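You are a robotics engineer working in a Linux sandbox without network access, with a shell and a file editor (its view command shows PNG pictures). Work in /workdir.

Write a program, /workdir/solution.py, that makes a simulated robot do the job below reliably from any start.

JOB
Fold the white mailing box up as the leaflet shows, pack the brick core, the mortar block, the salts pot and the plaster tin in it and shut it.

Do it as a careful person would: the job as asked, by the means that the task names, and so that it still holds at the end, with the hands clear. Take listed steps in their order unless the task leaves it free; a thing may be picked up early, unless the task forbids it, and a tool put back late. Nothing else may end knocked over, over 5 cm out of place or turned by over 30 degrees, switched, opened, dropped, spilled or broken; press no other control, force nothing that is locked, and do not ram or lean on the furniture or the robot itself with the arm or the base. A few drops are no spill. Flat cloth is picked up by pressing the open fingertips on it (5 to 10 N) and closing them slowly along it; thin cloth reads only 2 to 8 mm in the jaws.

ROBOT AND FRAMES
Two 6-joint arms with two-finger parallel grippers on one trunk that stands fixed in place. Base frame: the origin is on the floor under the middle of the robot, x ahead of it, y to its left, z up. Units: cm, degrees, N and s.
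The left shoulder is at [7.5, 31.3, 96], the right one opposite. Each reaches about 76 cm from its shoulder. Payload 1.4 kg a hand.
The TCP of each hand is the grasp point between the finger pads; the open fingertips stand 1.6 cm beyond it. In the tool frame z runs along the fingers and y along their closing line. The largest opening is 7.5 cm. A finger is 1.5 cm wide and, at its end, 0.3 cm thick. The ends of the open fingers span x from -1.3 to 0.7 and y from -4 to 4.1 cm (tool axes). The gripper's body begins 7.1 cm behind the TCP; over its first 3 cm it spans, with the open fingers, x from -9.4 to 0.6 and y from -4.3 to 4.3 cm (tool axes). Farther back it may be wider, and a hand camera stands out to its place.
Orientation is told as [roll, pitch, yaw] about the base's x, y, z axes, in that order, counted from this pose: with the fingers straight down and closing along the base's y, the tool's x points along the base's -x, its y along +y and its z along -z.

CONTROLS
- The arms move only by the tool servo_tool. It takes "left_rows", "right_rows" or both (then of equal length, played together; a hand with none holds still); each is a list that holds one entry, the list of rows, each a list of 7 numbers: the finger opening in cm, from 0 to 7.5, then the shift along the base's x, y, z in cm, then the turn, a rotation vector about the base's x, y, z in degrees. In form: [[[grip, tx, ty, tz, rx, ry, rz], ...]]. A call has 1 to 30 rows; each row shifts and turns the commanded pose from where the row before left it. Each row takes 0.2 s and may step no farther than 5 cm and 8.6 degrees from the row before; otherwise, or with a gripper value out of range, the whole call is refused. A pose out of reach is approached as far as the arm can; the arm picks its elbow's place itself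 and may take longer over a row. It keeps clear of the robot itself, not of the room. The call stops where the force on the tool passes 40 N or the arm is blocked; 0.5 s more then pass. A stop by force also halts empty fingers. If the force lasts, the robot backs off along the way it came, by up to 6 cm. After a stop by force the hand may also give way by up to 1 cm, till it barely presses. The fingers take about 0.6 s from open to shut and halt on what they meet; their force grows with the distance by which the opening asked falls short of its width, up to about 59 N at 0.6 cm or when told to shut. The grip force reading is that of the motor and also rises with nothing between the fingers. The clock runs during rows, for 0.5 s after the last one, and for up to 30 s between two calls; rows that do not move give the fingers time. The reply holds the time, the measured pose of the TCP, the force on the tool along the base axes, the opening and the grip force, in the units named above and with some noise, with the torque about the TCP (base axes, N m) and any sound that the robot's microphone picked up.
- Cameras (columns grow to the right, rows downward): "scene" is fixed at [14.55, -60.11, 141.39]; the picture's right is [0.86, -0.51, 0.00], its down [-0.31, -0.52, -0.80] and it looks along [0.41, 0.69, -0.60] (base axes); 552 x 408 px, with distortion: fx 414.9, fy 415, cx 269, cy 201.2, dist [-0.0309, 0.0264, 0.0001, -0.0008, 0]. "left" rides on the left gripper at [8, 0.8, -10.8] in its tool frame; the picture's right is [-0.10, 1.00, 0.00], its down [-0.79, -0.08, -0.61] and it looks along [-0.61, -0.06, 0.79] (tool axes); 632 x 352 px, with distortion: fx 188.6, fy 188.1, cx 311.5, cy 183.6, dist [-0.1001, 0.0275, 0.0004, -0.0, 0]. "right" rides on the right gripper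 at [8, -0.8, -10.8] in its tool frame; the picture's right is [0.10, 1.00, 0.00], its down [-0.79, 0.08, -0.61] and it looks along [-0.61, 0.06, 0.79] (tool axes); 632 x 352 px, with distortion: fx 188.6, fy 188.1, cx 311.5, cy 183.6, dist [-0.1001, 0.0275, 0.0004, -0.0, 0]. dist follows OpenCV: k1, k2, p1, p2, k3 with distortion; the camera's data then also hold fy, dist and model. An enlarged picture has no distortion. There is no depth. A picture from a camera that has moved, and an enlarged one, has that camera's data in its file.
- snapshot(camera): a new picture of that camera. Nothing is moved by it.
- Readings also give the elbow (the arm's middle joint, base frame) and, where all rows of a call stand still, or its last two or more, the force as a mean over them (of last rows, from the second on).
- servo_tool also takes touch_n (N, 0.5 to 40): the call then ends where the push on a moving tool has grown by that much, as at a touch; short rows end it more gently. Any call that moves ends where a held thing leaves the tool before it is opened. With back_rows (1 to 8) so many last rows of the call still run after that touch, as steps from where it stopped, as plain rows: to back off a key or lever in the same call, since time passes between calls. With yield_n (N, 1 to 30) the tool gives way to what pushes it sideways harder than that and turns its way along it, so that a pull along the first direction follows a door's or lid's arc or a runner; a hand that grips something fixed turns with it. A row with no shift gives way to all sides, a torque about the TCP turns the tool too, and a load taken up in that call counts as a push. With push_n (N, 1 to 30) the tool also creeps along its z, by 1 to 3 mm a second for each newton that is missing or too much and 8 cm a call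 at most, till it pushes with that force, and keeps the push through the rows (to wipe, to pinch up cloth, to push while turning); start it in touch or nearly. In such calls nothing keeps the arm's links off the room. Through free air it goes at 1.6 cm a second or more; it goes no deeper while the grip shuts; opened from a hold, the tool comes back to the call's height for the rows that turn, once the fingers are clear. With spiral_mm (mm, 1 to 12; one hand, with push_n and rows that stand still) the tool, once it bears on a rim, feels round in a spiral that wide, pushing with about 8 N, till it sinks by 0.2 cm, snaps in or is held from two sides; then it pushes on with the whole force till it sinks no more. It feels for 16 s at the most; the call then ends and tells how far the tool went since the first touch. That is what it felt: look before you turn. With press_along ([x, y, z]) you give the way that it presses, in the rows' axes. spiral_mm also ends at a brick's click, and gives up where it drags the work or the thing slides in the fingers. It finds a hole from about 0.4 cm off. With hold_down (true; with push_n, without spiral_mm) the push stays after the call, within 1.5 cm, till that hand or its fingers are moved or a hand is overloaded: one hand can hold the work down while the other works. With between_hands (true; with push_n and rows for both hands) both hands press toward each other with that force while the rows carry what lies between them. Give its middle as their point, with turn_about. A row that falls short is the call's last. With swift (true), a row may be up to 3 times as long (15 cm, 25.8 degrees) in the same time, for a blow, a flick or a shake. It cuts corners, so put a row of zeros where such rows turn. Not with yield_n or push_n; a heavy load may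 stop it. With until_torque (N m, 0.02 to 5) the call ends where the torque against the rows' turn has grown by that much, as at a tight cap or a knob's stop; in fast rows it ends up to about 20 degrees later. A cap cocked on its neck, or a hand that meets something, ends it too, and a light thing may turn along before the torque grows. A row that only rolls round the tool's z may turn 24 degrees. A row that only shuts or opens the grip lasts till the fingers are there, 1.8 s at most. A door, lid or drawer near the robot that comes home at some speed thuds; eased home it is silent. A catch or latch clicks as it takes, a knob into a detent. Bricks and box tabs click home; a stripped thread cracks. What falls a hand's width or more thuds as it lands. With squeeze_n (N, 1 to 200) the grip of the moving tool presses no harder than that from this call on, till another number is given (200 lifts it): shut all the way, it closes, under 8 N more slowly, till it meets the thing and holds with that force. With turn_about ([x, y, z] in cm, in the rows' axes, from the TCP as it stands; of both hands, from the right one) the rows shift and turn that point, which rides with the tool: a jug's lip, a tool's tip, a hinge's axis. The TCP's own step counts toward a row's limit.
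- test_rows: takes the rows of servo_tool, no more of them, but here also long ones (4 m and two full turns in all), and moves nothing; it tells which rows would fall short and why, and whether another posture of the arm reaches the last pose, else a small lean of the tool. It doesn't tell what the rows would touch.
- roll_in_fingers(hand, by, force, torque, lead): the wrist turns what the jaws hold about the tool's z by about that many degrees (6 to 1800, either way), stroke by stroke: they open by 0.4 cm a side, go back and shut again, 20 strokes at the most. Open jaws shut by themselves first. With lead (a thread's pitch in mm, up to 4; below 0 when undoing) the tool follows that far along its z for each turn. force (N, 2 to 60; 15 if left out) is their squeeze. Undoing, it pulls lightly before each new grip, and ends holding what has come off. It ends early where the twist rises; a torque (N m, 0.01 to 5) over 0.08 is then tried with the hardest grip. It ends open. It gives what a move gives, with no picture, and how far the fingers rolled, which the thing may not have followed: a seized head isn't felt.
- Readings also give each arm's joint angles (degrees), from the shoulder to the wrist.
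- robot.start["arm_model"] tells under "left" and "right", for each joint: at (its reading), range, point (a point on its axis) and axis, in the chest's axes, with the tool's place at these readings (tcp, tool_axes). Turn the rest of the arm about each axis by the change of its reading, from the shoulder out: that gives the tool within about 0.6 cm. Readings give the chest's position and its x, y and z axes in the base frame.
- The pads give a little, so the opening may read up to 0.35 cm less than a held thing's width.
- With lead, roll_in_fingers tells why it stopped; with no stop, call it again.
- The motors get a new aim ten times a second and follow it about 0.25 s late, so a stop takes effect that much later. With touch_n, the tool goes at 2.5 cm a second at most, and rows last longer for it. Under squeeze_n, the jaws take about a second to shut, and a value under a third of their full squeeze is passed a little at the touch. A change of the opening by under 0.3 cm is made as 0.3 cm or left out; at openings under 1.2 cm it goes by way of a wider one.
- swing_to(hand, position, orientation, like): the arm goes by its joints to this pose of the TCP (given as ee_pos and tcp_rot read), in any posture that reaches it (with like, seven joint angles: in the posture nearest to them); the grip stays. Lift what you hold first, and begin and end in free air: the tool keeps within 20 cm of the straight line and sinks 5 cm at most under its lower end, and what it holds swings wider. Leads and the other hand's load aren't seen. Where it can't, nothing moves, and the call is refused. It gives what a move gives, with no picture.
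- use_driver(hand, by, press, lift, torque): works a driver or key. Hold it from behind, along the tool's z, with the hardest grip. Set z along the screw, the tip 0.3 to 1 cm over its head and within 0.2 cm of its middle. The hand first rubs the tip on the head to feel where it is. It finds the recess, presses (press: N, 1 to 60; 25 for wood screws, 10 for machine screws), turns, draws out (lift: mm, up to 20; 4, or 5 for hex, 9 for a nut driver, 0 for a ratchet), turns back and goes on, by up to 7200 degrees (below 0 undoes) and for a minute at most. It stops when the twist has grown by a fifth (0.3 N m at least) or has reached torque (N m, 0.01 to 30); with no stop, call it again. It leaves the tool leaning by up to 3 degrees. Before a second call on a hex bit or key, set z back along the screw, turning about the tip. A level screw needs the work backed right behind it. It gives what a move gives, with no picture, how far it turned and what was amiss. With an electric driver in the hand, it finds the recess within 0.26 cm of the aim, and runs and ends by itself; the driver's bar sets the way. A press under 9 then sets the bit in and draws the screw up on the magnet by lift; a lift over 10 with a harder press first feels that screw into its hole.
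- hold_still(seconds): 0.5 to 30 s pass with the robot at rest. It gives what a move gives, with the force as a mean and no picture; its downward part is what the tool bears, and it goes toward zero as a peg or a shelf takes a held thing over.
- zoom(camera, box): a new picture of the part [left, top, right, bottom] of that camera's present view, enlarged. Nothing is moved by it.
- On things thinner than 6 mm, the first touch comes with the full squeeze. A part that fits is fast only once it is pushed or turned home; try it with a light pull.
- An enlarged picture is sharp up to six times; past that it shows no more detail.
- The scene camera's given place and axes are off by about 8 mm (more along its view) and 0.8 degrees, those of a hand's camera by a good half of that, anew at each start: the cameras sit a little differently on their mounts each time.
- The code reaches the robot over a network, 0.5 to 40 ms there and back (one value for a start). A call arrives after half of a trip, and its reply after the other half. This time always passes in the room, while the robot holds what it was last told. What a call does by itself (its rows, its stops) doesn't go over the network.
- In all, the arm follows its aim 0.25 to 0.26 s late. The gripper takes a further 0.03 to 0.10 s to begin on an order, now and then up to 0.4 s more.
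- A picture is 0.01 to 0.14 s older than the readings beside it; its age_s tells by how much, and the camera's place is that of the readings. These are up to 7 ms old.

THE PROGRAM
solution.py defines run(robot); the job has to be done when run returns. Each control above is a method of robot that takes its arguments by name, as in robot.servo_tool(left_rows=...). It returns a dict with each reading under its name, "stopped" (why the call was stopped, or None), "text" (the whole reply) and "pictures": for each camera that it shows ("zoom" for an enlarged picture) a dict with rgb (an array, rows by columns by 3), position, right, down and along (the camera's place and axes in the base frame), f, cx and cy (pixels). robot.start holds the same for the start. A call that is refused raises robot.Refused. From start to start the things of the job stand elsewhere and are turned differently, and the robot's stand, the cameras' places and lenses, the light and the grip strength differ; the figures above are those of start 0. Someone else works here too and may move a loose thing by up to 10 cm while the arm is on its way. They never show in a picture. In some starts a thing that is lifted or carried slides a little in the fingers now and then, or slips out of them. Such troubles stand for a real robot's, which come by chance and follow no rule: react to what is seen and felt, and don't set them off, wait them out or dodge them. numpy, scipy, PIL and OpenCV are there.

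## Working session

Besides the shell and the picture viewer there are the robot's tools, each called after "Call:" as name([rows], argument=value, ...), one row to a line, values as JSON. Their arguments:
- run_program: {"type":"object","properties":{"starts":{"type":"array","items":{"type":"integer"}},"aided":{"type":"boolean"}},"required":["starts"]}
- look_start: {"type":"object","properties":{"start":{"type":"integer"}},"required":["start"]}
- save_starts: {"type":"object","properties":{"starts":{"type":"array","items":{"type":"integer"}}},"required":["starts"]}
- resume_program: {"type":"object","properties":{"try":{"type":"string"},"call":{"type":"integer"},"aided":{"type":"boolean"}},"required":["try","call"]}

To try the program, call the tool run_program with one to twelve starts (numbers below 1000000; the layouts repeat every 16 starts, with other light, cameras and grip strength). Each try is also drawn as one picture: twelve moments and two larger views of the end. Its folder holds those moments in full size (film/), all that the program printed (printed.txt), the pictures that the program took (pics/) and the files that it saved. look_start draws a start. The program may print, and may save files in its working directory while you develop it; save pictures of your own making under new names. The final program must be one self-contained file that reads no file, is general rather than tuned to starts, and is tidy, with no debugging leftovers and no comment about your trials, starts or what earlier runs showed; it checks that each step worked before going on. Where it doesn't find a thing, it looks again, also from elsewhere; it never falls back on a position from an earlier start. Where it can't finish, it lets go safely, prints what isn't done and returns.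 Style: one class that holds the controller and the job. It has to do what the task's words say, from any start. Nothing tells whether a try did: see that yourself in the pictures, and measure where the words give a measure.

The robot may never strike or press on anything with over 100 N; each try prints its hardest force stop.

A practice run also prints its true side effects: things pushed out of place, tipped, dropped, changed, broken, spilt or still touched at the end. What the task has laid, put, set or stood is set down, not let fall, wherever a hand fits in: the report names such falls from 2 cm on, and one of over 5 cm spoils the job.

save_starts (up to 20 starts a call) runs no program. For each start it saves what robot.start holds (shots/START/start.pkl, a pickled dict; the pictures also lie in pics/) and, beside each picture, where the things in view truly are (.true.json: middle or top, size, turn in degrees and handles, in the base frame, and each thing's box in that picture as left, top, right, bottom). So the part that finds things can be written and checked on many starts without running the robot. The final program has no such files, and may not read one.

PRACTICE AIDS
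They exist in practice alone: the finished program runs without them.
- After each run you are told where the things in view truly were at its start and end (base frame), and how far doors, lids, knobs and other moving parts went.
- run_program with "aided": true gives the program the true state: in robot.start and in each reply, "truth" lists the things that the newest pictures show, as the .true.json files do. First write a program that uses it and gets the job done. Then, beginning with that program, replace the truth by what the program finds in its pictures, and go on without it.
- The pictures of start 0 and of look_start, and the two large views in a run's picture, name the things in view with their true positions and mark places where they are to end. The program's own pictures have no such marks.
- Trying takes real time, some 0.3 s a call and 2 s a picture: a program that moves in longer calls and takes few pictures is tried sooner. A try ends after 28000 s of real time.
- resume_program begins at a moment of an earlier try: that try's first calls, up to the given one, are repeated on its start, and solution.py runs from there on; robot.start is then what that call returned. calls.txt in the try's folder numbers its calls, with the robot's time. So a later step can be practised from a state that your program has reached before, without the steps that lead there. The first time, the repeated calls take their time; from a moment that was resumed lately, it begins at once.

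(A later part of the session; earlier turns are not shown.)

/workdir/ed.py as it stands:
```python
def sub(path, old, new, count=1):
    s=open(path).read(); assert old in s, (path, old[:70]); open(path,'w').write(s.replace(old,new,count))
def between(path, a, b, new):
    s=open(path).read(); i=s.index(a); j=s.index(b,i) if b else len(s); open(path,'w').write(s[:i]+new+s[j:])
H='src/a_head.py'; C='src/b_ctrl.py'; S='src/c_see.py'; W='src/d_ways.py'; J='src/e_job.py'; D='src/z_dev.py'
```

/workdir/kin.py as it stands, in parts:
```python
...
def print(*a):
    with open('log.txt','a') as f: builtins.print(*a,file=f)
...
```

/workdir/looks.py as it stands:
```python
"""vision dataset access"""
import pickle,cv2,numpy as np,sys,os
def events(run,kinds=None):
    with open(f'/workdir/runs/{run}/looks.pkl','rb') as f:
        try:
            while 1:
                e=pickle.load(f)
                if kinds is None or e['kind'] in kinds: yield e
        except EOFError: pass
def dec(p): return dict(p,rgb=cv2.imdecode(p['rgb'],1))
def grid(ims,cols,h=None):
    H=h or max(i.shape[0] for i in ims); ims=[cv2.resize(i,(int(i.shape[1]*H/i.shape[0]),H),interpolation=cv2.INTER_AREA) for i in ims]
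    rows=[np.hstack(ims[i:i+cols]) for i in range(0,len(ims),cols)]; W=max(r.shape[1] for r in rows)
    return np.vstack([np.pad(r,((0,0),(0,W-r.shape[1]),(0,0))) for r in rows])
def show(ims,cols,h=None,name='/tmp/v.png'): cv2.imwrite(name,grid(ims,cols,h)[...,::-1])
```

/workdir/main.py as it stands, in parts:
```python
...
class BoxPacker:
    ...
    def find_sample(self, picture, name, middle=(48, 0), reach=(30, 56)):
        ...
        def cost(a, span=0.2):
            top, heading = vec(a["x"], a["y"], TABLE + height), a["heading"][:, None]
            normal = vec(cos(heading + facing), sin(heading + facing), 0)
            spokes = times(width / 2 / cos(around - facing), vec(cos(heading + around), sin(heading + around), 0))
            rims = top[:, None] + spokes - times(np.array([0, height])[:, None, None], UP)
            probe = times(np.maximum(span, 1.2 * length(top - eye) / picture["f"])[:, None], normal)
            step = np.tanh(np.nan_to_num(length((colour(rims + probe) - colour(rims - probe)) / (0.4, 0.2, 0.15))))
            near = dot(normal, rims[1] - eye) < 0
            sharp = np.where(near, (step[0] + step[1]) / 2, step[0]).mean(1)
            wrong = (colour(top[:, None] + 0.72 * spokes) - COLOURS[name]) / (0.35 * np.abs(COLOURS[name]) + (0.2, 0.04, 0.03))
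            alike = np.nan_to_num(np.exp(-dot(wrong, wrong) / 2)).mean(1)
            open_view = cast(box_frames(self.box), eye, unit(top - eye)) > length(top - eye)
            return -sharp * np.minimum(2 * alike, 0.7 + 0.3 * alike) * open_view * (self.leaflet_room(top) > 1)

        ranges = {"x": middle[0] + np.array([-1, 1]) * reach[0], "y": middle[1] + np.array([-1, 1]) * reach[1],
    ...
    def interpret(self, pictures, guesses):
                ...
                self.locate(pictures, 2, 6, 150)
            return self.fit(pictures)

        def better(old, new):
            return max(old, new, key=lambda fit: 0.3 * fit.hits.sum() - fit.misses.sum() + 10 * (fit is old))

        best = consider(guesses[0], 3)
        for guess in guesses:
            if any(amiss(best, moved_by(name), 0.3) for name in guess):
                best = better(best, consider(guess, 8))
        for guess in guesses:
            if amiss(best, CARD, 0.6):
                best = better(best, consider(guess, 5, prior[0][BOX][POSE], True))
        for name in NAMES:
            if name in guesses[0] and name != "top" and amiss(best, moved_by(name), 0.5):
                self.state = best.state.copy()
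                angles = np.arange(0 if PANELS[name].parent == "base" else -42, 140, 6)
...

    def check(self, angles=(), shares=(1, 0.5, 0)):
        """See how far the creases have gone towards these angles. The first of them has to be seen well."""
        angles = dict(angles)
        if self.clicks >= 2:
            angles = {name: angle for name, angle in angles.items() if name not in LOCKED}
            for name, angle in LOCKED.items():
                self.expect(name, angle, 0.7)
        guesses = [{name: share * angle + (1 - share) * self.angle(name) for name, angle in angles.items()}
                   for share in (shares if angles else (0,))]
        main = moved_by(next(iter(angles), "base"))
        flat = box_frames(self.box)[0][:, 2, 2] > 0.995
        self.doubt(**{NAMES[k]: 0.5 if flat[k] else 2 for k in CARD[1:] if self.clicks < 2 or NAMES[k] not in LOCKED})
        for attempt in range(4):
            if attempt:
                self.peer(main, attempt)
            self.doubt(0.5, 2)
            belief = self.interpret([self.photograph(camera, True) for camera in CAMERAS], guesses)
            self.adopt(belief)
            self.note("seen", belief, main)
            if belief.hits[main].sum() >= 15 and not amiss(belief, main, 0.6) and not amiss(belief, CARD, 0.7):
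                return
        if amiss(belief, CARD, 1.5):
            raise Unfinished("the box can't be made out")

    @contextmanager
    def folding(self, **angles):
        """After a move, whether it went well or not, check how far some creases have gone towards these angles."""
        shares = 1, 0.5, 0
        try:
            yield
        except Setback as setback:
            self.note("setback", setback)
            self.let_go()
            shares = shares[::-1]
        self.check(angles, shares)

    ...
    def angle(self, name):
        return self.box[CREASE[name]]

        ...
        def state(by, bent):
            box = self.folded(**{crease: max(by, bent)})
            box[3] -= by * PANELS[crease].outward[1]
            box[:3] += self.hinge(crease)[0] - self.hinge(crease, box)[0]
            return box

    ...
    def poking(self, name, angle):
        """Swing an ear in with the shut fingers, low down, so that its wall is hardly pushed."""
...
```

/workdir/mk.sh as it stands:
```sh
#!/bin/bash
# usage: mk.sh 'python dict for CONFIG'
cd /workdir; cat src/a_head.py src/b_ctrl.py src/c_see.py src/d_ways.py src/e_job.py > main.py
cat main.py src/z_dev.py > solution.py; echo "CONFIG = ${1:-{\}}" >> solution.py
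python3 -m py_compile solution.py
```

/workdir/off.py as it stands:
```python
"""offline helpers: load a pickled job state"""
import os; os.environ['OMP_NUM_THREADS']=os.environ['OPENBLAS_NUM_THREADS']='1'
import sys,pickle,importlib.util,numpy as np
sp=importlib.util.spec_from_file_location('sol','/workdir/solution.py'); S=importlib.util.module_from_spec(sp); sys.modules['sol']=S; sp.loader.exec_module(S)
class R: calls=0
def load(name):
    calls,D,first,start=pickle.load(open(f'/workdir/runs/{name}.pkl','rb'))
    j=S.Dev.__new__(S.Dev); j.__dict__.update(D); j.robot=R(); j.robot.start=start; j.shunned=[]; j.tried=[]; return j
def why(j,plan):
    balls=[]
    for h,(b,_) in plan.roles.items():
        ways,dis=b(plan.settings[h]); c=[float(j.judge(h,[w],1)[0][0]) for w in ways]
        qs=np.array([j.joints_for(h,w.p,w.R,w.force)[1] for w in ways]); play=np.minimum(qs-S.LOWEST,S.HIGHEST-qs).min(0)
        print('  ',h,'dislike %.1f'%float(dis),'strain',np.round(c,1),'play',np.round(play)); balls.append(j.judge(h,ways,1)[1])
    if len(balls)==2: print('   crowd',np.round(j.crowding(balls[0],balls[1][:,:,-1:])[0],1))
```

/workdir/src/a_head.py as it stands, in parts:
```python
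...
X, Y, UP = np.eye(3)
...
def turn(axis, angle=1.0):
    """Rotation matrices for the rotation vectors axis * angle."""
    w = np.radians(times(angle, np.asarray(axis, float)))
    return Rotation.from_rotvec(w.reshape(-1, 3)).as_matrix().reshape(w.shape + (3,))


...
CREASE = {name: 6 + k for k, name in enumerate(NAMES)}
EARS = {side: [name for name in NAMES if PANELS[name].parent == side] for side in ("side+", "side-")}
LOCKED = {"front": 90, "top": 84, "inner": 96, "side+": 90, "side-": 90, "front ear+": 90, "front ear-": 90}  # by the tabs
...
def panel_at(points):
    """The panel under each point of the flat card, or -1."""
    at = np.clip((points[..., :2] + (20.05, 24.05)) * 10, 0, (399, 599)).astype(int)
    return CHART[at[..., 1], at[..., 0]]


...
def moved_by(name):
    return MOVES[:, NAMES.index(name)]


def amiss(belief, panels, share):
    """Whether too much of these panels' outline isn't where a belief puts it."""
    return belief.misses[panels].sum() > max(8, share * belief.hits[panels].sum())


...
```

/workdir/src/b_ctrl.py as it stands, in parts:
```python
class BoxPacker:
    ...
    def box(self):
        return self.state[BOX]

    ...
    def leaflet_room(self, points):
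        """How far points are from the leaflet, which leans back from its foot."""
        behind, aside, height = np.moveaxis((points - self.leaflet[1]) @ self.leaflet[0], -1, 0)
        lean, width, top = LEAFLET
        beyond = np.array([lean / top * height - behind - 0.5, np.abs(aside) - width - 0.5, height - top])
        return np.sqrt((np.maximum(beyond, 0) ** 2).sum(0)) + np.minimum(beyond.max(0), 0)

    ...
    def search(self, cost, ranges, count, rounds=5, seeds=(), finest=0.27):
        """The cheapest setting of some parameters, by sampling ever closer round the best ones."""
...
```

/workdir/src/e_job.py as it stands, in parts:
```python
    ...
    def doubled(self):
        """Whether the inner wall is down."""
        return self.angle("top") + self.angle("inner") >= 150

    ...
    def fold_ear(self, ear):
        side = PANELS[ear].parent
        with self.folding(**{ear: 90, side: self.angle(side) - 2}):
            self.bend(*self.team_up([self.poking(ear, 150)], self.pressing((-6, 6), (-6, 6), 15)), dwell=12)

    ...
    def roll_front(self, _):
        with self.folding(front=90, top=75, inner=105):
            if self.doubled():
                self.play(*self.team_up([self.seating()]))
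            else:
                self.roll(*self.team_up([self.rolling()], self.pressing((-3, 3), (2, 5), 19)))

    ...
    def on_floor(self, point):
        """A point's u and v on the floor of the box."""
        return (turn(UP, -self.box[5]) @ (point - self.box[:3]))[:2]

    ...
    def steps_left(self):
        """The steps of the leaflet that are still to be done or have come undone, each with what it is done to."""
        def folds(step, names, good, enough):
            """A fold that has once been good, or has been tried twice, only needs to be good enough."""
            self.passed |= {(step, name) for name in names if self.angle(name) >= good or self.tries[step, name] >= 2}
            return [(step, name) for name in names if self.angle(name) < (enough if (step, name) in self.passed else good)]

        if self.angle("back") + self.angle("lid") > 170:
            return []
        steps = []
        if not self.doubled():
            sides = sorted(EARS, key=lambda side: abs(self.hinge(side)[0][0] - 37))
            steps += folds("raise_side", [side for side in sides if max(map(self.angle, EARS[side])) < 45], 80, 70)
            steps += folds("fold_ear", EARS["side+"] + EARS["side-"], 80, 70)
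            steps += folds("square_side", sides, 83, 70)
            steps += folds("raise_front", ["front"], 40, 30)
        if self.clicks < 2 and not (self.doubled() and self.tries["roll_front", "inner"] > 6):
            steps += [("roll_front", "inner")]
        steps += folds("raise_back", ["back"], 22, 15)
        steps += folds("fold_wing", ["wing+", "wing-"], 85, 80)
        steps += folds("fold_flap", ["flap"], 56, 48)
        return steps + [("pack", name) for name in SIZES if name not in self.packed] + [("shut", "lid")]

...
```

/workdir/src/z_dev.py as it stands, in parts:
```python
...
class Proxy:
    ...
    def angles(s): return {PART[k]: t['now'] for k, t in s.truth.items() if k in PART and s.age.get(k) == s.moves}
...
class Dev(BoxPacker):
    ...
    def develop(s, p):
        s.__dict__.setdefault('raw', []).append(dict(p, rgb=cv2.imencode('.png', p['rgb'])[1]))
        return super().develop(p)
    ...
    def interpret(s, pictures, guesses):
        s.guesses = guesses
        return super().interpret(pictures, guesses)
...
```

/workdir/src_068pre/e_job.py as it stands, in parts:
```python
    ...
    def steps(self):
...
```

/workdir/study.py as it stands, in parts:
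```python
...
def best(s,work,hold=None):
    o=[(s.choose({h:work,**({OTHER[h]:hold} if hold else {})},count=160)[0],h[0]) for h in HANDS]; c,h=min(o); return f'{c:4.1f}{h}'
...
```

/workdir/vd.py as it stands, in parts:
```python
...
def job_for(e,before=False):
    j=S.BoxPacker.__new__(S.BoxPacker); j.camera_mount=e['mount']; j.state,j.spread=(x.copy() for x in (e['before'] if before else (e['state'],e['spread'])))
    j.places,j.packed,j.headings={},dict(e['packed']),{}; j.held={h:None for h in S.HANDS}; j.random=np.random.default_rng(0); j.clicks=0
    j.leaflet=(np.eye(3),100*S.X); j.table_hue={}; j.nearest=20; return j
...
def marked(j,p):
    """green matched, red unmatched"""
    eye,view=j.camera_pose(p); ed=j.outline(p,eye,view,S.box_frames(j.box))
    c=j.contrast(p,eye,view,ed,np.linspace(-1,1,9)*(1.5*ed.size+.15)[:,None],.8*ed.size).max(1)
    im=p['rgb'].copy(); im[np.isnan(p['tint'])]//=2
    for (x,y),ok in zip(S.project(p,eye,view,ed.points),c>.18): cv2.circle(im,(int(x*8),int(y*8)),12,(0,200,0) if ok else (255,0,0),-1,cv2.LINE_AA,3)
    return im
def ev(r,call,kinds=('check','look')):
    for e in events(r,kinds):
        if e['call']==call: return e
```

```bash
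cd /workdir; cat > hist.py <<'EOF'
"""hist.py pattern keyword : true angles at each step start"""
import sys,re,glob
for r in sorted(glob.glob('runs/'+sys.argv[1])):
    st={}; out=[]
    for l in open(r+'/log.txt'):
        if '|' in l:
            for k,v in re.findall(r'(\S+)=(-?\d+)\b',l.split('|')[-1]): st[k]=v
        m=re.search(r'(?:try |^== \d+ )(\w+)',l)
        if m and re.search(sys.argv[2],m[1]): out.append(m[1][-5:]+' '+'/'.join(st.get(k,'0') for k in (sys.argv[3:] or ['s+','s-','fe+','fe-'])))
    print(r[5:],' | '.join(out))
EOF
python3 hist.py '06[68]_*' 'ear|square|front'
```

```text
066_start49 d_ear 86/84/-9/-1 | d_ear 78/84/92/-1 | d_ear 75/84/92/-1 | d_ear 75/77/92/89 | _side 75/69/92/89 | _side 86/69/92/89 | front 86/85/92/89 | front 84/85/92/89
066_start51 d_ear 88/91/-15/-27 | d_ear 76/91/91/-27 | d_ear 73/91/91/-27 | d_ear 73/80/91/101 | _side 73/74/91/101 | _side 89/74/91/101 | front 89/92/91/101 | front 89/92/91/101 | front 89/92/91/101 | front 89/92/90/90 | front 89/92/90/90 | front 89/92/91/101 | front 90/90/88/89 | front 88/90/90/89 | front 90/90/90/89 | front 90/90/90/90 | front 90/90/90/90 | front 88/90/88/90
066_start52 d_ear 84/86/-1/-10 | d_ear 78/86/89/-10 | d_ear 75/86/89/-10 | d_ear 75/79/89/88 | _side 75/72/89/88 | _side 85/72/89/88 | _side 85/72/89/88 | front 85/87/89/88 | front 85/87/89/88 | front 85/85/89/88
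066_start54 
066_start55 d_ear 91/86/-26/-9 | d_ear 81/86/89/-9 | d_ear 83/86/89/-9 | d_ear 83/75/89/89 | _side 83/78/89/89 | _side 92/78/89/89 | front 92/86/89/89 | front 92/86/89/89 | front 92/86/89/89
066_start56 d_ear 96/90/-43/-25 | d_ear 83/90/89/-25 | d_ear 83/90/89/-25 | d_ear 83/79/89/90 | _side 83/72/89/90 | front 83/92/89/90 | front 83/92/89/88 | front 83/92/89/90
066_start57 d_ear 95/91/-41/-27 | d_ear 83/91/90/-27 | d_ear 78/91/90/-27 | d_ear 78/80/90/94 | _side 78/73/90/94 | _side 92/73/90/94 | front 92/92/90/94 | front 92/92/90/94
066_start58 d_ear 83/89/-1/-20 | d_ear 77/89/93/-20 | d_ear 68/89/93/-20 | d_ear 68/76/93/100 | _side 68/72/93/100 | _side 84/72/93/100 | front 84/90/93/100 | front 82/90/93/100
066_start62 d_ear 95/86/-42/-14 | d_ear 83/86/97/-14 | d_ear 78/86/97/-14 | d_ear 78/76/97/95 | _side 78/76/97/95 | _side 92/76/97/95 | front 92/88/97/95 | front 90/88/97/95 | front 92/91/91/90 | front 92/88/91/94 | front 92/88/97/96 | front 92/88/97/92 | front 92/90/97/94 | front 92/89/97/90 | front 92/89/97/90 | front 90/89/93/89 | front 92/89/91/89
066_start63 d_ear 86/90/-11/-23 | d_ear 79/90/89/-23 | d_ear 77/90/89/-23 | d_ear 77/78/89/93 | d_ear 77/85/89/93 | _side 77/83/89/93 | _side 87/83/89/93 | front 87/92/89/93 | front 87/90/89/93 | front 87/90/89/93
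068_start80 d_ear 87/87/-13/-12 | d_ear 77/87/87/-12 | d_ear 75/87/87/-12 | d_ear 75/82/87/90 | front 75/79/87/90 | front 75/79/87/90 | front 75/75/87/90 | front 84/85/87/90
068_start87 d_ear 95/86/-41/-11 | d_ear 83/86/90/-11 | d_ear 81/86/90/-11 | d_ear 81/76/90/87 | d_ear 81/70/90/87 | front 81/70/90/87 | front 81/72/90/87 | front 79/78/90/87 | front 87/88/89/87 | front 89/88/89/87 | front 89/88/89/87 | front 89/88/89/87 | front 89/87/89/87 | front 89/85/97/96
```

```bash
cd /workdir; sed -n '/^== 2 raise_side/,/^== 3 /p' runs/068_start87/log.txt | cut -c1-170; cat v1.py v2.py t_chk.py
```

```text
== 2 raise_side side+ call 89 t=157 cpu=12
 c89 plan 3.2 l{place:2.1 slant:24 flip:-0.37} r{u:-5.1 v:-3.5 heading:-53 lean:21 effort:0.99}
   . c93 r z0.0 0.3 -0.3 -0.0 F 1.3 0.8 -14.5 g 5.88 | 
   . c94 r z-0.2 0.3 -0.2 0.1 F 2.4 0.8 -25.1 g 5.88 | 
   . c99 l z0.7 -0.5 -0.0 -0.5 F 0.7 0.0 0.2 g 3.79 | 
   . c104 l z0.1 -0.2 0.3 -0.1 F 0.9 -0.9 -4.3 g 4.06 | 
   . c105 l z0.1 -0.2 0.2 0.1 F -4.9 -0.7 -4.9 g 4.13 | 
   . c106 l z0.2 0.3 0.1 0.1 F -9.5 -0.3 -3.0 g 3.96 | 
   ## c107 stopped stopped in row 11 (right hand): the force on the tool passed its limit at 40 N (the readings are from after the stop); the commanded pose is now the me
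 c112 setback stopped in row 11 (right hand): the force on the tool passed its limit at 40 N (the readings are from after the stop); the commanded pose is now the measure
 c115 seen 75-2 all 435-26 s+=5 fe+=-1 be+=0 
== 3 raise_side side+ AGAIN2 call 115 t=197 cpu=18
from vd import *
ims=[]
for a in sys.argv[1:]:
    r,c=a.split(':'); r=r.replace('_','_start'); e=ev(r,int(c)); j=prepared(r,e,hues(r),False)
    ims+=[marked(j,p) for p in j.P.values()]
show(ims,3,300)
from vd import *
ims=[]
for a in sys.argv[1:]:
    r,c=a.split(':'); r=r.replace('_','_start'); e=ev(r,int(c)); j=prepared(r,e,hues(r),False)
    for n,v in e['angles'].items(): j.box[S.CREASE[n]]=v
    print(a,{S.SHORT[n]:round(v) for n,v in e['angles'].items() if abs(v)>2})
    ims+=[marked(j,p) for p in j.P.values()]
show(ims,3,330)
from vd import *
from multiprocessing import Pool
ALL=len(sys.argv)>2
def one(r):
    H=hues(r); out=[]; n=0; T0=time.process_time()
    for e in events(r,('check',)):
        j=prepared(r,e,H); n+=1; X=dict(e['expected']); TA=true_angles(e)
        locked=TA.get('top',0)>76 and TA['top']+TA['inner']>175 and TA['inner']<101
        if locked:
            for k,v in S.LOCKED.items(): j.expect(k,v,.7); X.pop(k,0)
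        if 'lid' in X and X['lid']==0: X.pop('lid')
        if X.get('back') in (25,32): X['back']=30
        if X.get('front')==24: X['front']=29
        if X.get('top')==90: X={'front':90,'top':75,'inner':105}
        flat=S.box_frames(j.box)[0][:,2,2]>.995
        j.doubt(0.5,2,**{n:.5 if f else 2 for n,f in zip(S.NAMES[1:],flat[1:]) if not(locked and n in S.LOCKED)})
        G=[{k:s*v+(1-s)*j.angle(k) for k,v in X.items()} for s in ((1,.5,0) if X else (1,))]
        b=j.interpret(list(j.P.values()),G); j.state,j.spread=b[:2]
        ref=e['state'][S.BOX]; T=dict(e['angles']); sd=np.sqrt(np.diag(j.spread))[S.BOX]
        if 'top' in T and 'inner' in T: T['inner']+=T['top']-j.angle('top')
        T.pop('top',0)
        I=S.NAMES.index
        bad=[f"{S.SHORT[n]}:{j.angle(n):.0f}/{v:.0f}±{sd[S.CREASE[n]]:.0f}({b.hits[I(n)]}-{b.misses[I(n)]})" for n,v in T.items() if abs(j.angle(n)-v)>7]
        uns=[f"?{S.SHORT[n]}" for n in list(X)[:1] if b.hits[S.moved_by(n)].sum()<15 or S.amiss(b,S.moved_by(n),.6)]
        dp=j.box[[0,1,5]]-ref[[0,1,5]]; far=(np.abs(dp)>(.5,.5,2)).any()
        if bad or far or ALL or b.misses.sum()>.6*b.hits.sum() or uns: out.append(f"{r[:3]}_{r[-2:]}:{e['call']} {','.join(S.SHORT[n] for n in X)[:10]} {b.hits.sum()}-{b.misses.sum()} {np.round(dp,1) if far else ''} {' '.join(bad+uns)}")
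    return out+[f'   {r} {n} checks {time.process_time()-T0:.0f}s']
with Pool(2) as p:
    for o in p.imap(one,runs(sys.argv[1])): print('\n'.join(o))
```

```bash
cd /workdir; cat >> vd.py <<'EOF'
def ready(e,before=True):
    j=job_for(e,before); j.table_hue=dict(e['hues']); j.leaflet=e['leaflet']; j.nearest=e['nearest']; j.clicks=e['clicks']
    j.P={p['camera']:j.develop(dec(p)) for p in e['pictures']}; return j
EOF
cat > _a.py <<'EOF'
from vd import *
for r in ('068_start80','068_start87'):
    for e in events(r,('check',)):
        if 'inner' in (e['expected'] or {}) and e['expected']['front']>60 or 'inner' in (e['expected'] or {}) and len(e['guesses'])>1 and e['guesses'][-1]['front']>80:
            j=ready(e); T=e['angles']
            G=e['guesses']+[dict(front=55,top=a,inner=b) for a,b in ((32,3),(35,72),(55,25))]
            out=f"{r[-2:]}:{e['call']} true {T.get('front',-1):.0f}/{T.get('top',-1):.0f}/{T.get('inner',-1):.0f} "
            for g in (e['guesses'],G):
                b=j.interpret(list(j.P.values()),g); B=b.state[S.BOX]; m=S.moved_by('front')
                out+=' | '+'/'.join('%.0f'%B[S.CREASE[n]] for n in ('front','top','inner'))+f' {b.hits[m].sum()}-{b.misses[m].sum()} inner {b.hits[3]}-{b.misses[3]}'
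            print(out)
EOF
python3 _a.py
```

```text
80:418 true 56/31/1  | 56/15/7 48-3 inner 15-0 | 56/15/7 48-3 inner 15-0
80:452 true 56/33/18  | 57/16/7 35-8 inner 16-2 | 57/16/7 35-8 inner 16-2
87:444 true 55/33/4  | 57/2/41 103-61 inner 34-21 | 53/36/10 155-34 inner 34-22
87:490 true 56/34/72  | 54/39/74 80-30 inner 23-11 | 54/39/74 80-30 inner 23-11
87:529 true 56/34/72  | 55/28/76 69-1 inner 13-0 | 55/28/76 69-1 inner 13-0
87:566 true 56/34/72  | 56/39/94 66-10 inner 1-6 | 56/39/94 66-10 inner 1-6
87:613 true 56/34/72  | 55/41/91 68-12 inner 2-5 | 55/41/91 68-12 inner 2-5
87:658 true 56/34/72  | 52/55/89 84-6 inner 0-2 | 52/55/89 84-6 inner 0-2
87:696 true 56/34/73  | 52/57/97 76-6 inner 0-3 | 52/57/97 76-6 inner 0-3
87:799 true 43/40/132  | 45/45/128 91-11 inner 25-1 | 45/45/128 91-11 inner 25-1
```

```bash
cd /workdir; cat > v3.py <<'EOF'
"""v3.py run:call ... : estimate (top row) and truth (bottom row)"""
from vd import *
ims=[]
for a in sys.argv[1:]:
    r,c=a.split(':'); r=r.replace('_','_start'); e=ev(r,int(c)); j=ready(e,False)
    ims+=[marked(j,p) for p in j.P.values()]
    for n,v in e['angles'].items(): j.box[S.CREASE[n]]=v
    ims+=[marked(j,p) for p in j.P.values()]
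show(ims,len(j.P),300)
EOF
python3 v3.py 068_80:452 068_87:566
```

```text
(no output)
```

View /tmp/v.png

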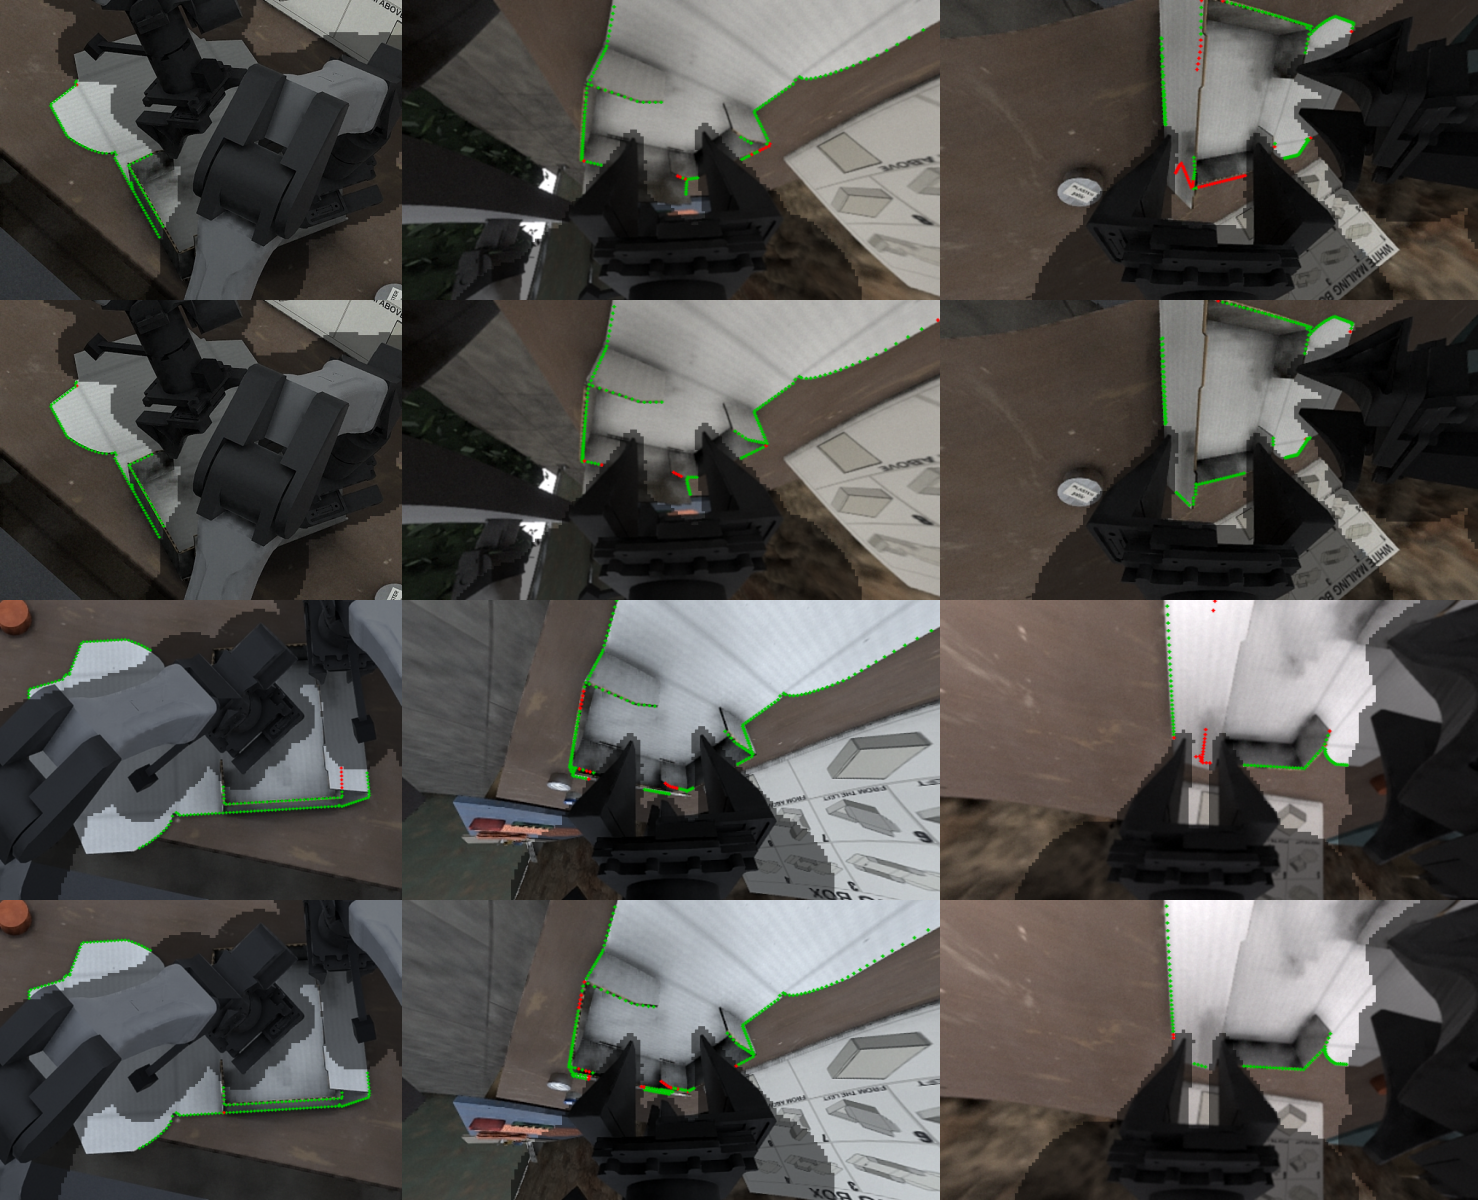

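```bash
cd /workdir; python3 - <<'EOF'
from ed import *
between(J, '        def folds(step, names, good, enough):', '        if self.angle("back") + self.angle("lid") > 170:', '''        def add_folds(step, names, good, enough):
            """A fold that was good when its turn came, or has been tried twice, only needs to be good enough."""
            if not steps:
                self.passed |= {(step, name) for name in names if self.angle(name) >= good or self.tries[step, name] >= 2}
            steps.extend((step, name) for name in names if self.angle(name) < (enough if (step, name) in self.passed else good))

''')
between(J, '            steps += folds("raise_side"', '        return steps + [("pack"', '''            add_folds("raise_side", [side for side in sides if max(map(self.angle, EARS[side])) < 45], 80, 70)
            add_folds("fold_ear", EARS["side+"] + EARS["side-"], 78, 68)
            add_folds("square_side", [side for side in sides if self.tries["square_side", side] < 5], 84, 80)
            add_folds("raise_front", ["front"], 40, 30)
        if self.clicks < 2 and not (self.doubled() and self.tries["roll_front", "inner"] > 6):
            steps += [("roll_front", "inner")]
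        add_folds("raise_back", ["back"], 22, 15)
        add_folds("fold_wing", ["wing+", "wing-"], 85, 80)
        add_folds("fold_flap", ["flap"], 56, 48)
''')
sub(J, 'self.poking(ear, 150)', 'self.poking(ear, 148)')
sub(J, 'with self.folding(**{ear: 90, side: self.angle(side) - 2}):', 'with self.folding(**{ear: 88, side: self.angle(side) - 6}):')
sub(J, 'return self.angle("top") + self.angle("inner") >= 150', 'return self.angle("front") > 75 and self.angle("top") + self.angle("inner") >= 150')
sub(J, '''        with self.folding(front=90, top=75, inner=105):
''', '''        sides = {side: self.angle(side) for side in EARS}
        sprung = [dict(sides, front=55, top=top, inner=inner) for top, inner in ((33, 4), (35, 72), (54, 33))]
        with self.folding(*sprung, inner=105, top=75, front=90, **sides):
''')
sub(S, 'def check(self, angles=(), shares=(1, 0.5, 0)):', 'def check(self, angles=(), shares=(1, 0.5, 0), others=()):')
sub(S, '''            angles = {name: angle for name, angle in angles.items() if name not in LOCKED}
''', '''            angles, others = {name: angle for name, angle in angles.items() if name not in LOCKED}, ()
''')
sub(S, '''                   for share in (shares if angles else (0,))]
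''', '''                   for share in (shares if angles else (0,))] + list(others)
''')
sub(S, '''    def folding(self, **angles):
        """After a move, whether it went well or not, check how far some creases have gone towards these angles."""''', '''    def folding(self, *others, **angles):
        """After a move, whether it went well or not, check whether some creases have gone to these angles or others."""''')
sub(S, 'self.check(angles, shares)', 'self.check(angles, shares, others)')
sub(S, 'if any(amiss(best, moved_by(name), 0.3) for name in guess):', 'if any(amiss(best, moved_by(name), 0.3) for name in guess) or "inner" in guess and best.hits[moved_by("inner")].sum() < 25:')
sub(S, '''            return -sharp * np.minimum(2 * alike, 0.7 + 0.3 * alike) * open_view * (self.leaflet_room(top) > 1)
''', '''            possible = (self.leaflet_room(top) > 1) & (self.doubled() | (panel_at(self.on_floor(top)) < 0))
            return -sharp * np.minimum(2 * alike, 0.7 + 0.3 * alike) * open_view * possible
''')
sub(J, 'return (turn(UP, -self.box[5]) @ (point - self.box[:3]))[:2]', 'return ((point - self.box[:3]) @ turn(UP, self.box[5]))[..., :2]')
EOF
sed -n '/def steps_left/,/def attempt/p' src/e_job.py; ./mk.sh "{}"
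```

```text
    def steps_left(self):
        """The steps of the leaflet that are still to be done or have come undone, each with what it is done to."""
        def add_folds(step, names, good, enough):
            """A fold that was good when its turn came, or has been tried twice, only needs to be good enough."""
            if not steps:
                self.passed |= {(step, name) for name in names if self.angle(name) >= good or self.tries[step, name] >= 2}
            steps.extend((step, name) for name in names if self.angle(name) < (enough if (step, name) in self.passed else good))

        if self.angle("back") + self.angle("lid") > 170:
            return []
        steps = []
        if not self.doubled():
            sides = sorted(EARS, key=lambda side: abs(self.hinge(side)[0][0] - 37))
            add_folds("raise_side", [side for side in sides if max(map(self.angle, EARS[side])) < 45], 80, 70)
            add_folds("fold_ear", EARS["side+"] + EARS["side-"], 78, 68)
            add_folds("square_side", [side for side in sides if self.tries["square_side", side] < 5], 84, 80)
            add_folds("raise_front", ["front"], 40, 30)
        if self.clicks < 2 and not (self.doubled() and self.tries["roll_front", "inner"] > 6):
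            steps += [("roll_front", "inner")]
        add_folds("raise_back", ["back"], 22, 15)
        add_folds("fold_wing", ["wing+", "wing-"], 85, 80)
        add_folds("fold_flap", ["flap"], 56, 48)
        return steps + [("pack", name) for name in SIZES if name not in self.packed] + [("shut", "lid")]

    def attempt(self, step, name):
```

Call:
run_program(starts=[81,82,83,84,85,86,88,89,90,91,92,93], aided=true)

```text
start 81: the program ran to its end; ended at 2085 s after 1237 calls; force stops 1, the hardest at 40 N; side effects: none; picture: runs/069_start81/film.png
truly, at the start (base frame, cm): white mailing box middle [43.1, -2.1, 74.1], turned 24.0 degrees; brick core middle [45.5, 30.0, 75.4], turned -48.0 degrees; white mailing box inside top [43.0, -1.9, 74.3], turned 24.0 degrees; mortar block middle [50.8, 41.9, 75.4], turned 145.0 degrees; salts pot middle [40.0, -48.0, 75.5], turned 76.0 degrees; plaster tin middle [30.7, -33.3, 75.3], turned 85.0 degrees; white mailing box left front ear middle [35.4, -16.7, 74.1], turned to -0.0 degrees (shut 90.0, open 0.0); white mailing box lid middle [34.9, 16.5, 74.1], turned to -0.0 degrees (shut 90.0, open 0.0); white mailing box left lid wing middle [24.0, 12.0, 74.1], turned to 0.0 degrees (shut 90.0, open 0.0); white mailing box back wall middle [38.9, 7.4, 74.1], turned to -0.0 degrees (shut 90.0, open 0.0); white mailing box left back ear middle [27.2, 2.1, 74.1], turned to 0.0 degrees (shut 90.0, open 0.0); white mailing box left side middle [31.3, -7.3, 74.1], turned to 0.0 degrees (shut 90.0, open 0.0); white mailing box lid flap middle [31.1, 25.1, 74.1], turned to 0.0 degrees (shut 90.0, open 0.0); white mailing box wall top middle [48.6, -14.5, 74.1], turned to -0.0 degrees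 (shut 90.0, open 0.0); white mailing box front wall middle [47.3, -11.6, 74.1], turned to -0.0 degrees (shut 90.0, open 0.0); white mailing box inner wall middle [49.8, -17.3, 74.1], turned to -0.0 degrees (shut 90.0, open 0.0)
truly, at the end (base frame, cm): white mailing box middle [45.7, -11.7, 74.1], turned -34.0 degrees; brick core middle [48.9, -9.4, 75.7], turned -139.0 degrees; white mailing box inside top [45.8, -11.6, 74.3], turned -34.0 degrees; mortar block middle [41.8, -11.3, 75.7], turned 45.0 degrees; salts pot middle [48.3, -16.6, 75.8], turned 22.0 degrees; plaster tin middle [42.1, -5.7, 75.6], turned 39.0 degrees; white mailing box left lid wing middle [41.9, 0.2, 85.5], turned to 89.3 degrees (shut 90.0, open 0.0)
truly, parts that move: white mailing box left front ear turns from 90 (shut) to 0 (open) degrees: -0 at the start, -63.6 to 157.7 on the way, 89.6 at the end; white mailing box lid turns from 90 (shut) to 0 (open) degrees: -0 at the start, -0.9 to 86 on the way, 48.8 at the end; white mailing box left lid wing turns from 90 (shut) to 0 (open) degrees: 0 at the start, 0 to 153.4 on the way, 89.3 at the end; white mailing box back wall turns from 90 (shut) to 0 (open) degrees: -0 at the start, -1.7 to 90.5 on the way, 50.9 at the end; white mailing box left back ear turns from 90 (shut) to 0 (open) degrees: 0 at the start, -64.7 to 161 on the way, 93.8 at the end; white mailing box left side turns from 90 (shut) to 0 (open) degrees: 0 at the start, 0 to 156.7 on the way, 91.2 at the end; white mailing box lid flap turns from 90 (shut) to 0 (open) degrees: 0 at the start, -10.6 to 120.6 on the way, 59.1 at the end; white mailing box wall top turns from 90 (shut) to 0 (open) degrees: -0 at the start, -0 to 97.4 on the way, 86.2 at the end
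Stopped, since ten tries at a step have failed. Not done: shut (lid).

start 82: the program ran to its end; ended at 1381 s after 746 calls; force stops 0; side effects: none; picture: runs/069_start82/film.png
truly, at the start (base frame, cm): white mailing box middle [35.6, -2.5, 74.1], turned 28.0 degrees; brick core middle [35.5, 33.4, 75.4], turned 151.0 degrees; white mailing box inside top [35.5, -2.4, 74.3], turned 28.0 degrees; mortar block middle [44.8, 26.2, 75.4], turned -169.0 degrees; salts pot middle [28.4, -32.4, 75.5], turned 156.0 degrees; plaster tin middle [46.7, -45.4, 75.3], turned 50.0 degrees; white mailing box back wall middle [30.6, 6.6, 74.1], turned to -0.0 degrees (shut 90.0, open 0.0); white mailing box lid middle [25.9, 15.3, 74.1], turned to -0.0 degrees (shut 90.0, open 0.0); white mailing box right back ear middle [42.1, 12.6, 74.1], turned to 0.0 degrees (shut 90.0, open 0.0); white mailing box right lid wing middle [36.1, 21.2, 74.1], turned to 0.0 degrees (shut 90.0, open 0.0); white mailing box left front ear middle [29.1, -17.7, 74.1], turned to -0.0 degrees (shut 90.0, open 0.0); white mailing box left back ear middle [19.4, 0.3, 74.1], turned to 0.0 degrees (shut 90.0, open 0.0); white mailing box right side middle [46.9, 3.6, 74.1], turned to -0.0 degrees (shut 90.0, open 0.0); white mailing box left lid wing middle [15.4, 10.0, 74.1], turned to 0.0 degrees (shut 90.0, open 0.0); white mailing box lid flap middle [21.4, 23.7, 74.1], turned to 0.0 degrees (shut 90.0, open 0.0); white mailing box left side middle [24.2, -8.7, 74.1], turned to 0.0 degrees (shut 90.0, open 0.0)
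truly, at the end (base frame, cm): white mailing box middle [44.8, -14.0, 74.1], turned 4.0 degrees
truly, parts that move: white mailing box back wall turns from 90 (shut) to 0 (open) degrees: -0 at the start, -1.4 to 90.5 on the way, 87.9 at the end; white mailing box lid turns from 90 (shut) to 0 (open) degrees: -0 at the start, -0.9 to 94.8 on the way, 94.8 at the end; white mailing box right back ear turns from 90 (shut) to 0 (open) degrees: 0 at the start, -74.2 to 148.4 on the way, 89.5 at the end; white mailing box right lid wing turns from 90 (shut) to 0 (open) degrees: 0 at the start, 0 to 151.6 on the way, 89.9 at the end; white mailing box left front ear turns from 90 (shut) to 0 (open) degrees: -0 at the start, -32.2 to 148.8 on the way, 89.6 at the end; white mailing box left back ear turns from 90 (shut) to 0 (open) degrees: 0 at the start, -32.1 to 160.9 on the way, 89.5 at the end; white mailing box right side turns from 90 (shut) to 0 (open) degrees: -0 at the start, -0 to 159.7 on the way, 90.1 at the end; white mailing box left lid wing turns from 90 (shut) to 0 (open) degrees: 0 at the start, 0 to 152.7 on the way, 90.2 at the end

start 83: the program ran to its end; ended at 1530 s after 875 calls; force stops 0; side effects: lab mortar on the floor; picture: runs/069_start83/film.png
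truly, at the start (base frame, cm): white mailing box middle [50.1, 3.3, 74.1], turned -29.0 degrees; brick core middle [59.4, 38.1, 75.4], turned -84.0 degrees; white mailing box inside top [50.2, 3.5, 74.3], turned -29.0 degrees; mortar block middle [35.7, 22.5, 75.4], turned 105.0 degrees; salts pot middle [38.7, -24.9, 75.5], turned -95.0 degrees; plaster tin middle [62.0, -42.4, 75.3], turned -1.0 degrees; white mailing box inner wall middle [42.0, -11.1, 74.1], turned to -0.0 degrees (shut 90.0, open 0.0); white mailing box wall top middle [43.5, -8.4, 74.1], turned to -0.0 degrees (shut 90.0, open 0.0); white mailing box left front ear middle [33.9, 0.8, 74.1], turned to -0.0 degrees (shut 90.0, open 0.0); white mailing box front wall middle [45.0, -5.7, 74.1], turned to -0.0 degrees (shut 90.0, open 0.0); white mailing box left side middle [38.9, 9.7, 74.1], turned to 0.0 degrees (shut 90.0, open 0.0); white mailing box right front ear middle [56.3, -11.9, 74.1], turned to -0.0 degrees (shut 90.0, open 0.0); white mailing box right side middle [61.4, -3.0, 74.1], turned to 0.0 degrees (shut 90.0, open 0.0); white mailing box left lid wing middle [50.0, 27.1, 74.1], turned to 0.0 degrees (shut 90.0, open 0.0); white mailing box left back ear middle [43.9, 18.6, 74.1], turned to 0.0 degrees (shut 90.0, open 0.0); white mailing box back wall middle [55.3, 12.4, 74.1], turned to -0.0 degrees (shut 90.0, open 0.0)
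truly, at the end (base frame, cm): white mailing box middle [51.2, -2.9, 74.1], turned 15.0 degrees; brick core middle [49.3, -4.4, 75.7], turned -112.0 degrees; white mailing box inside top [51.2, -2.7, 74.3], turned 15.0 degrees; salts pot middle [38.7, -24.9, 75.5], turned -95.0 degrees; plaster tin middle [62.0, -42.4, 75.3], turned -1.0 degrees; white mailing box left front ear middle [46.1, -11.8, 76.9], turned to 89.6 degrees (shut 90.0, open 0.0); white mailing box left side middle [41.4, -5.4, 76.9], turned to 89.3 degrees (shut 90.0, open 0.0); white mailing box wall top middle [53.1, -10.0, 79.7], turned to 86.8 degrees (shut 90.0, open 0.0); white mailing box front wall middle [53.2, -10.3, 76.9], turned to 89.5 degrees (shut 90.0, open 0.0); white mailing box inner wall middle [53.0, -9.6, 77.0], turned to 92.5 degrees (shut 90.0, open 0.0)
truly, parts that move: white mailing box inner wall turns from 90 (shut) to 0 (open) degrees: -0 at the start, -0 to 108.4 on the way, 92.5 at the end; white mailing box wall top turns from 90 (shut) to 0 (open) degrees: -0 at the start, -0 to 97.5 on the way, 86.8 at the end; white mailing box left front ear turns from 90 (shut) to 0 (open) degrees: -0 at the start, -30.7 to 150.1 on the way, 89.6 at the end; white mailing box front wall turns from 90 (shut) to 0 (open) degrees: -0 at the start, -0 to 90.5 on the way, 89.5 at the end; white mailing box left side turns from 90 (shut) to 0 (open) degrees: 0 at the start, 0 to 147.5 on the way, 89.3 at the end; white mailing box right front ear turns from 90 (shut) to 0 (open) degrees: -0 at the start, -63.1 to 149.9 on the way, 89.6 at the end; white mailing box right side turns from 90 (shut) to 0 (open) degrees: 0 at the start, 0 to 157.1 on the way, 91.2 at the end; white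 mailing box left lid wing turns from 90 (shut) to 0 (open) degrees: 0 at the start, 0 to 153.8 on the way, 91.9 at the end
Stopped, since ten tries at a step have failed. Not done: pack (mortar block), pack (salts pot), pack (plaster tin), shut (lid).

start 84: the program ran to its end; ended at 1532 s after 869 calls; force stops 1, the hardest at 40 N; side effects: lab box front is still touched; lab box inner is still touched; picture: runs/069_start84/film.png
truly, at the start (base frame, cm): white mailing box middle [38.9, 5.5, 74.1], turned -15.0 degrees; brick core middle [36.5, 40.1, 75.4], turned 109.0 degrees; white mailing box inside top [38.9, 5.7, 74.3], turned -15.0 degrees; mortar block middle [25.3, 44.5, 75.4], turned -167.0 degrees; salts pot middle [56.6, -30.0, 75.5], turned -125.0 degrees; plaster tin middle [38.5, -29.1, 75.3], turned -86.0 degrees; white mailing box inner wall middle [34.7, -10.5, 74.1], turned to -0.0 degrees (shut 90.0, open 0.0); white mailing box left lid wing middle [32.6, 28.5, 74.1], turned to 0.0 degrees (shut 90.0, open 0.0); white mailing box wall top middle [35.5, -7.6, 74.1], turned to -0.0 degrees (shut 90.0, open 0.0); white mailing box left back ear middle [29.0, 18.7, 74.1], turned to 0.0 degrees (shut 90.0, open 0.0); white mailing box front wall middle [36.3, -4.6, 74.1], turned to -0.0 degrees (shut 90.0, open 0.0); white mailing box left front ear middle [23.8, -1.2, 74.1], turned to -0.0 degrees (shut 90.0, open 0.0); white mailing box lid middle [44.0, 25.2, 74.1], turned to 0.0 degrees (shut 90.0, open 0.0); white mailing box back wall middle [41.5, 15.6, 74.1], turned to -0.0 degrees (shut 90.0, open 0.0); white mailing box left side middle [26.4, 8.8, 74.1], turned to 0.0 degrees (shut 90.0, open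 0.0); white mailing box right front ear middle [48.8, -7.7, 74.1], turned to -0.0 degrees (shut 90.0, open 0.0)
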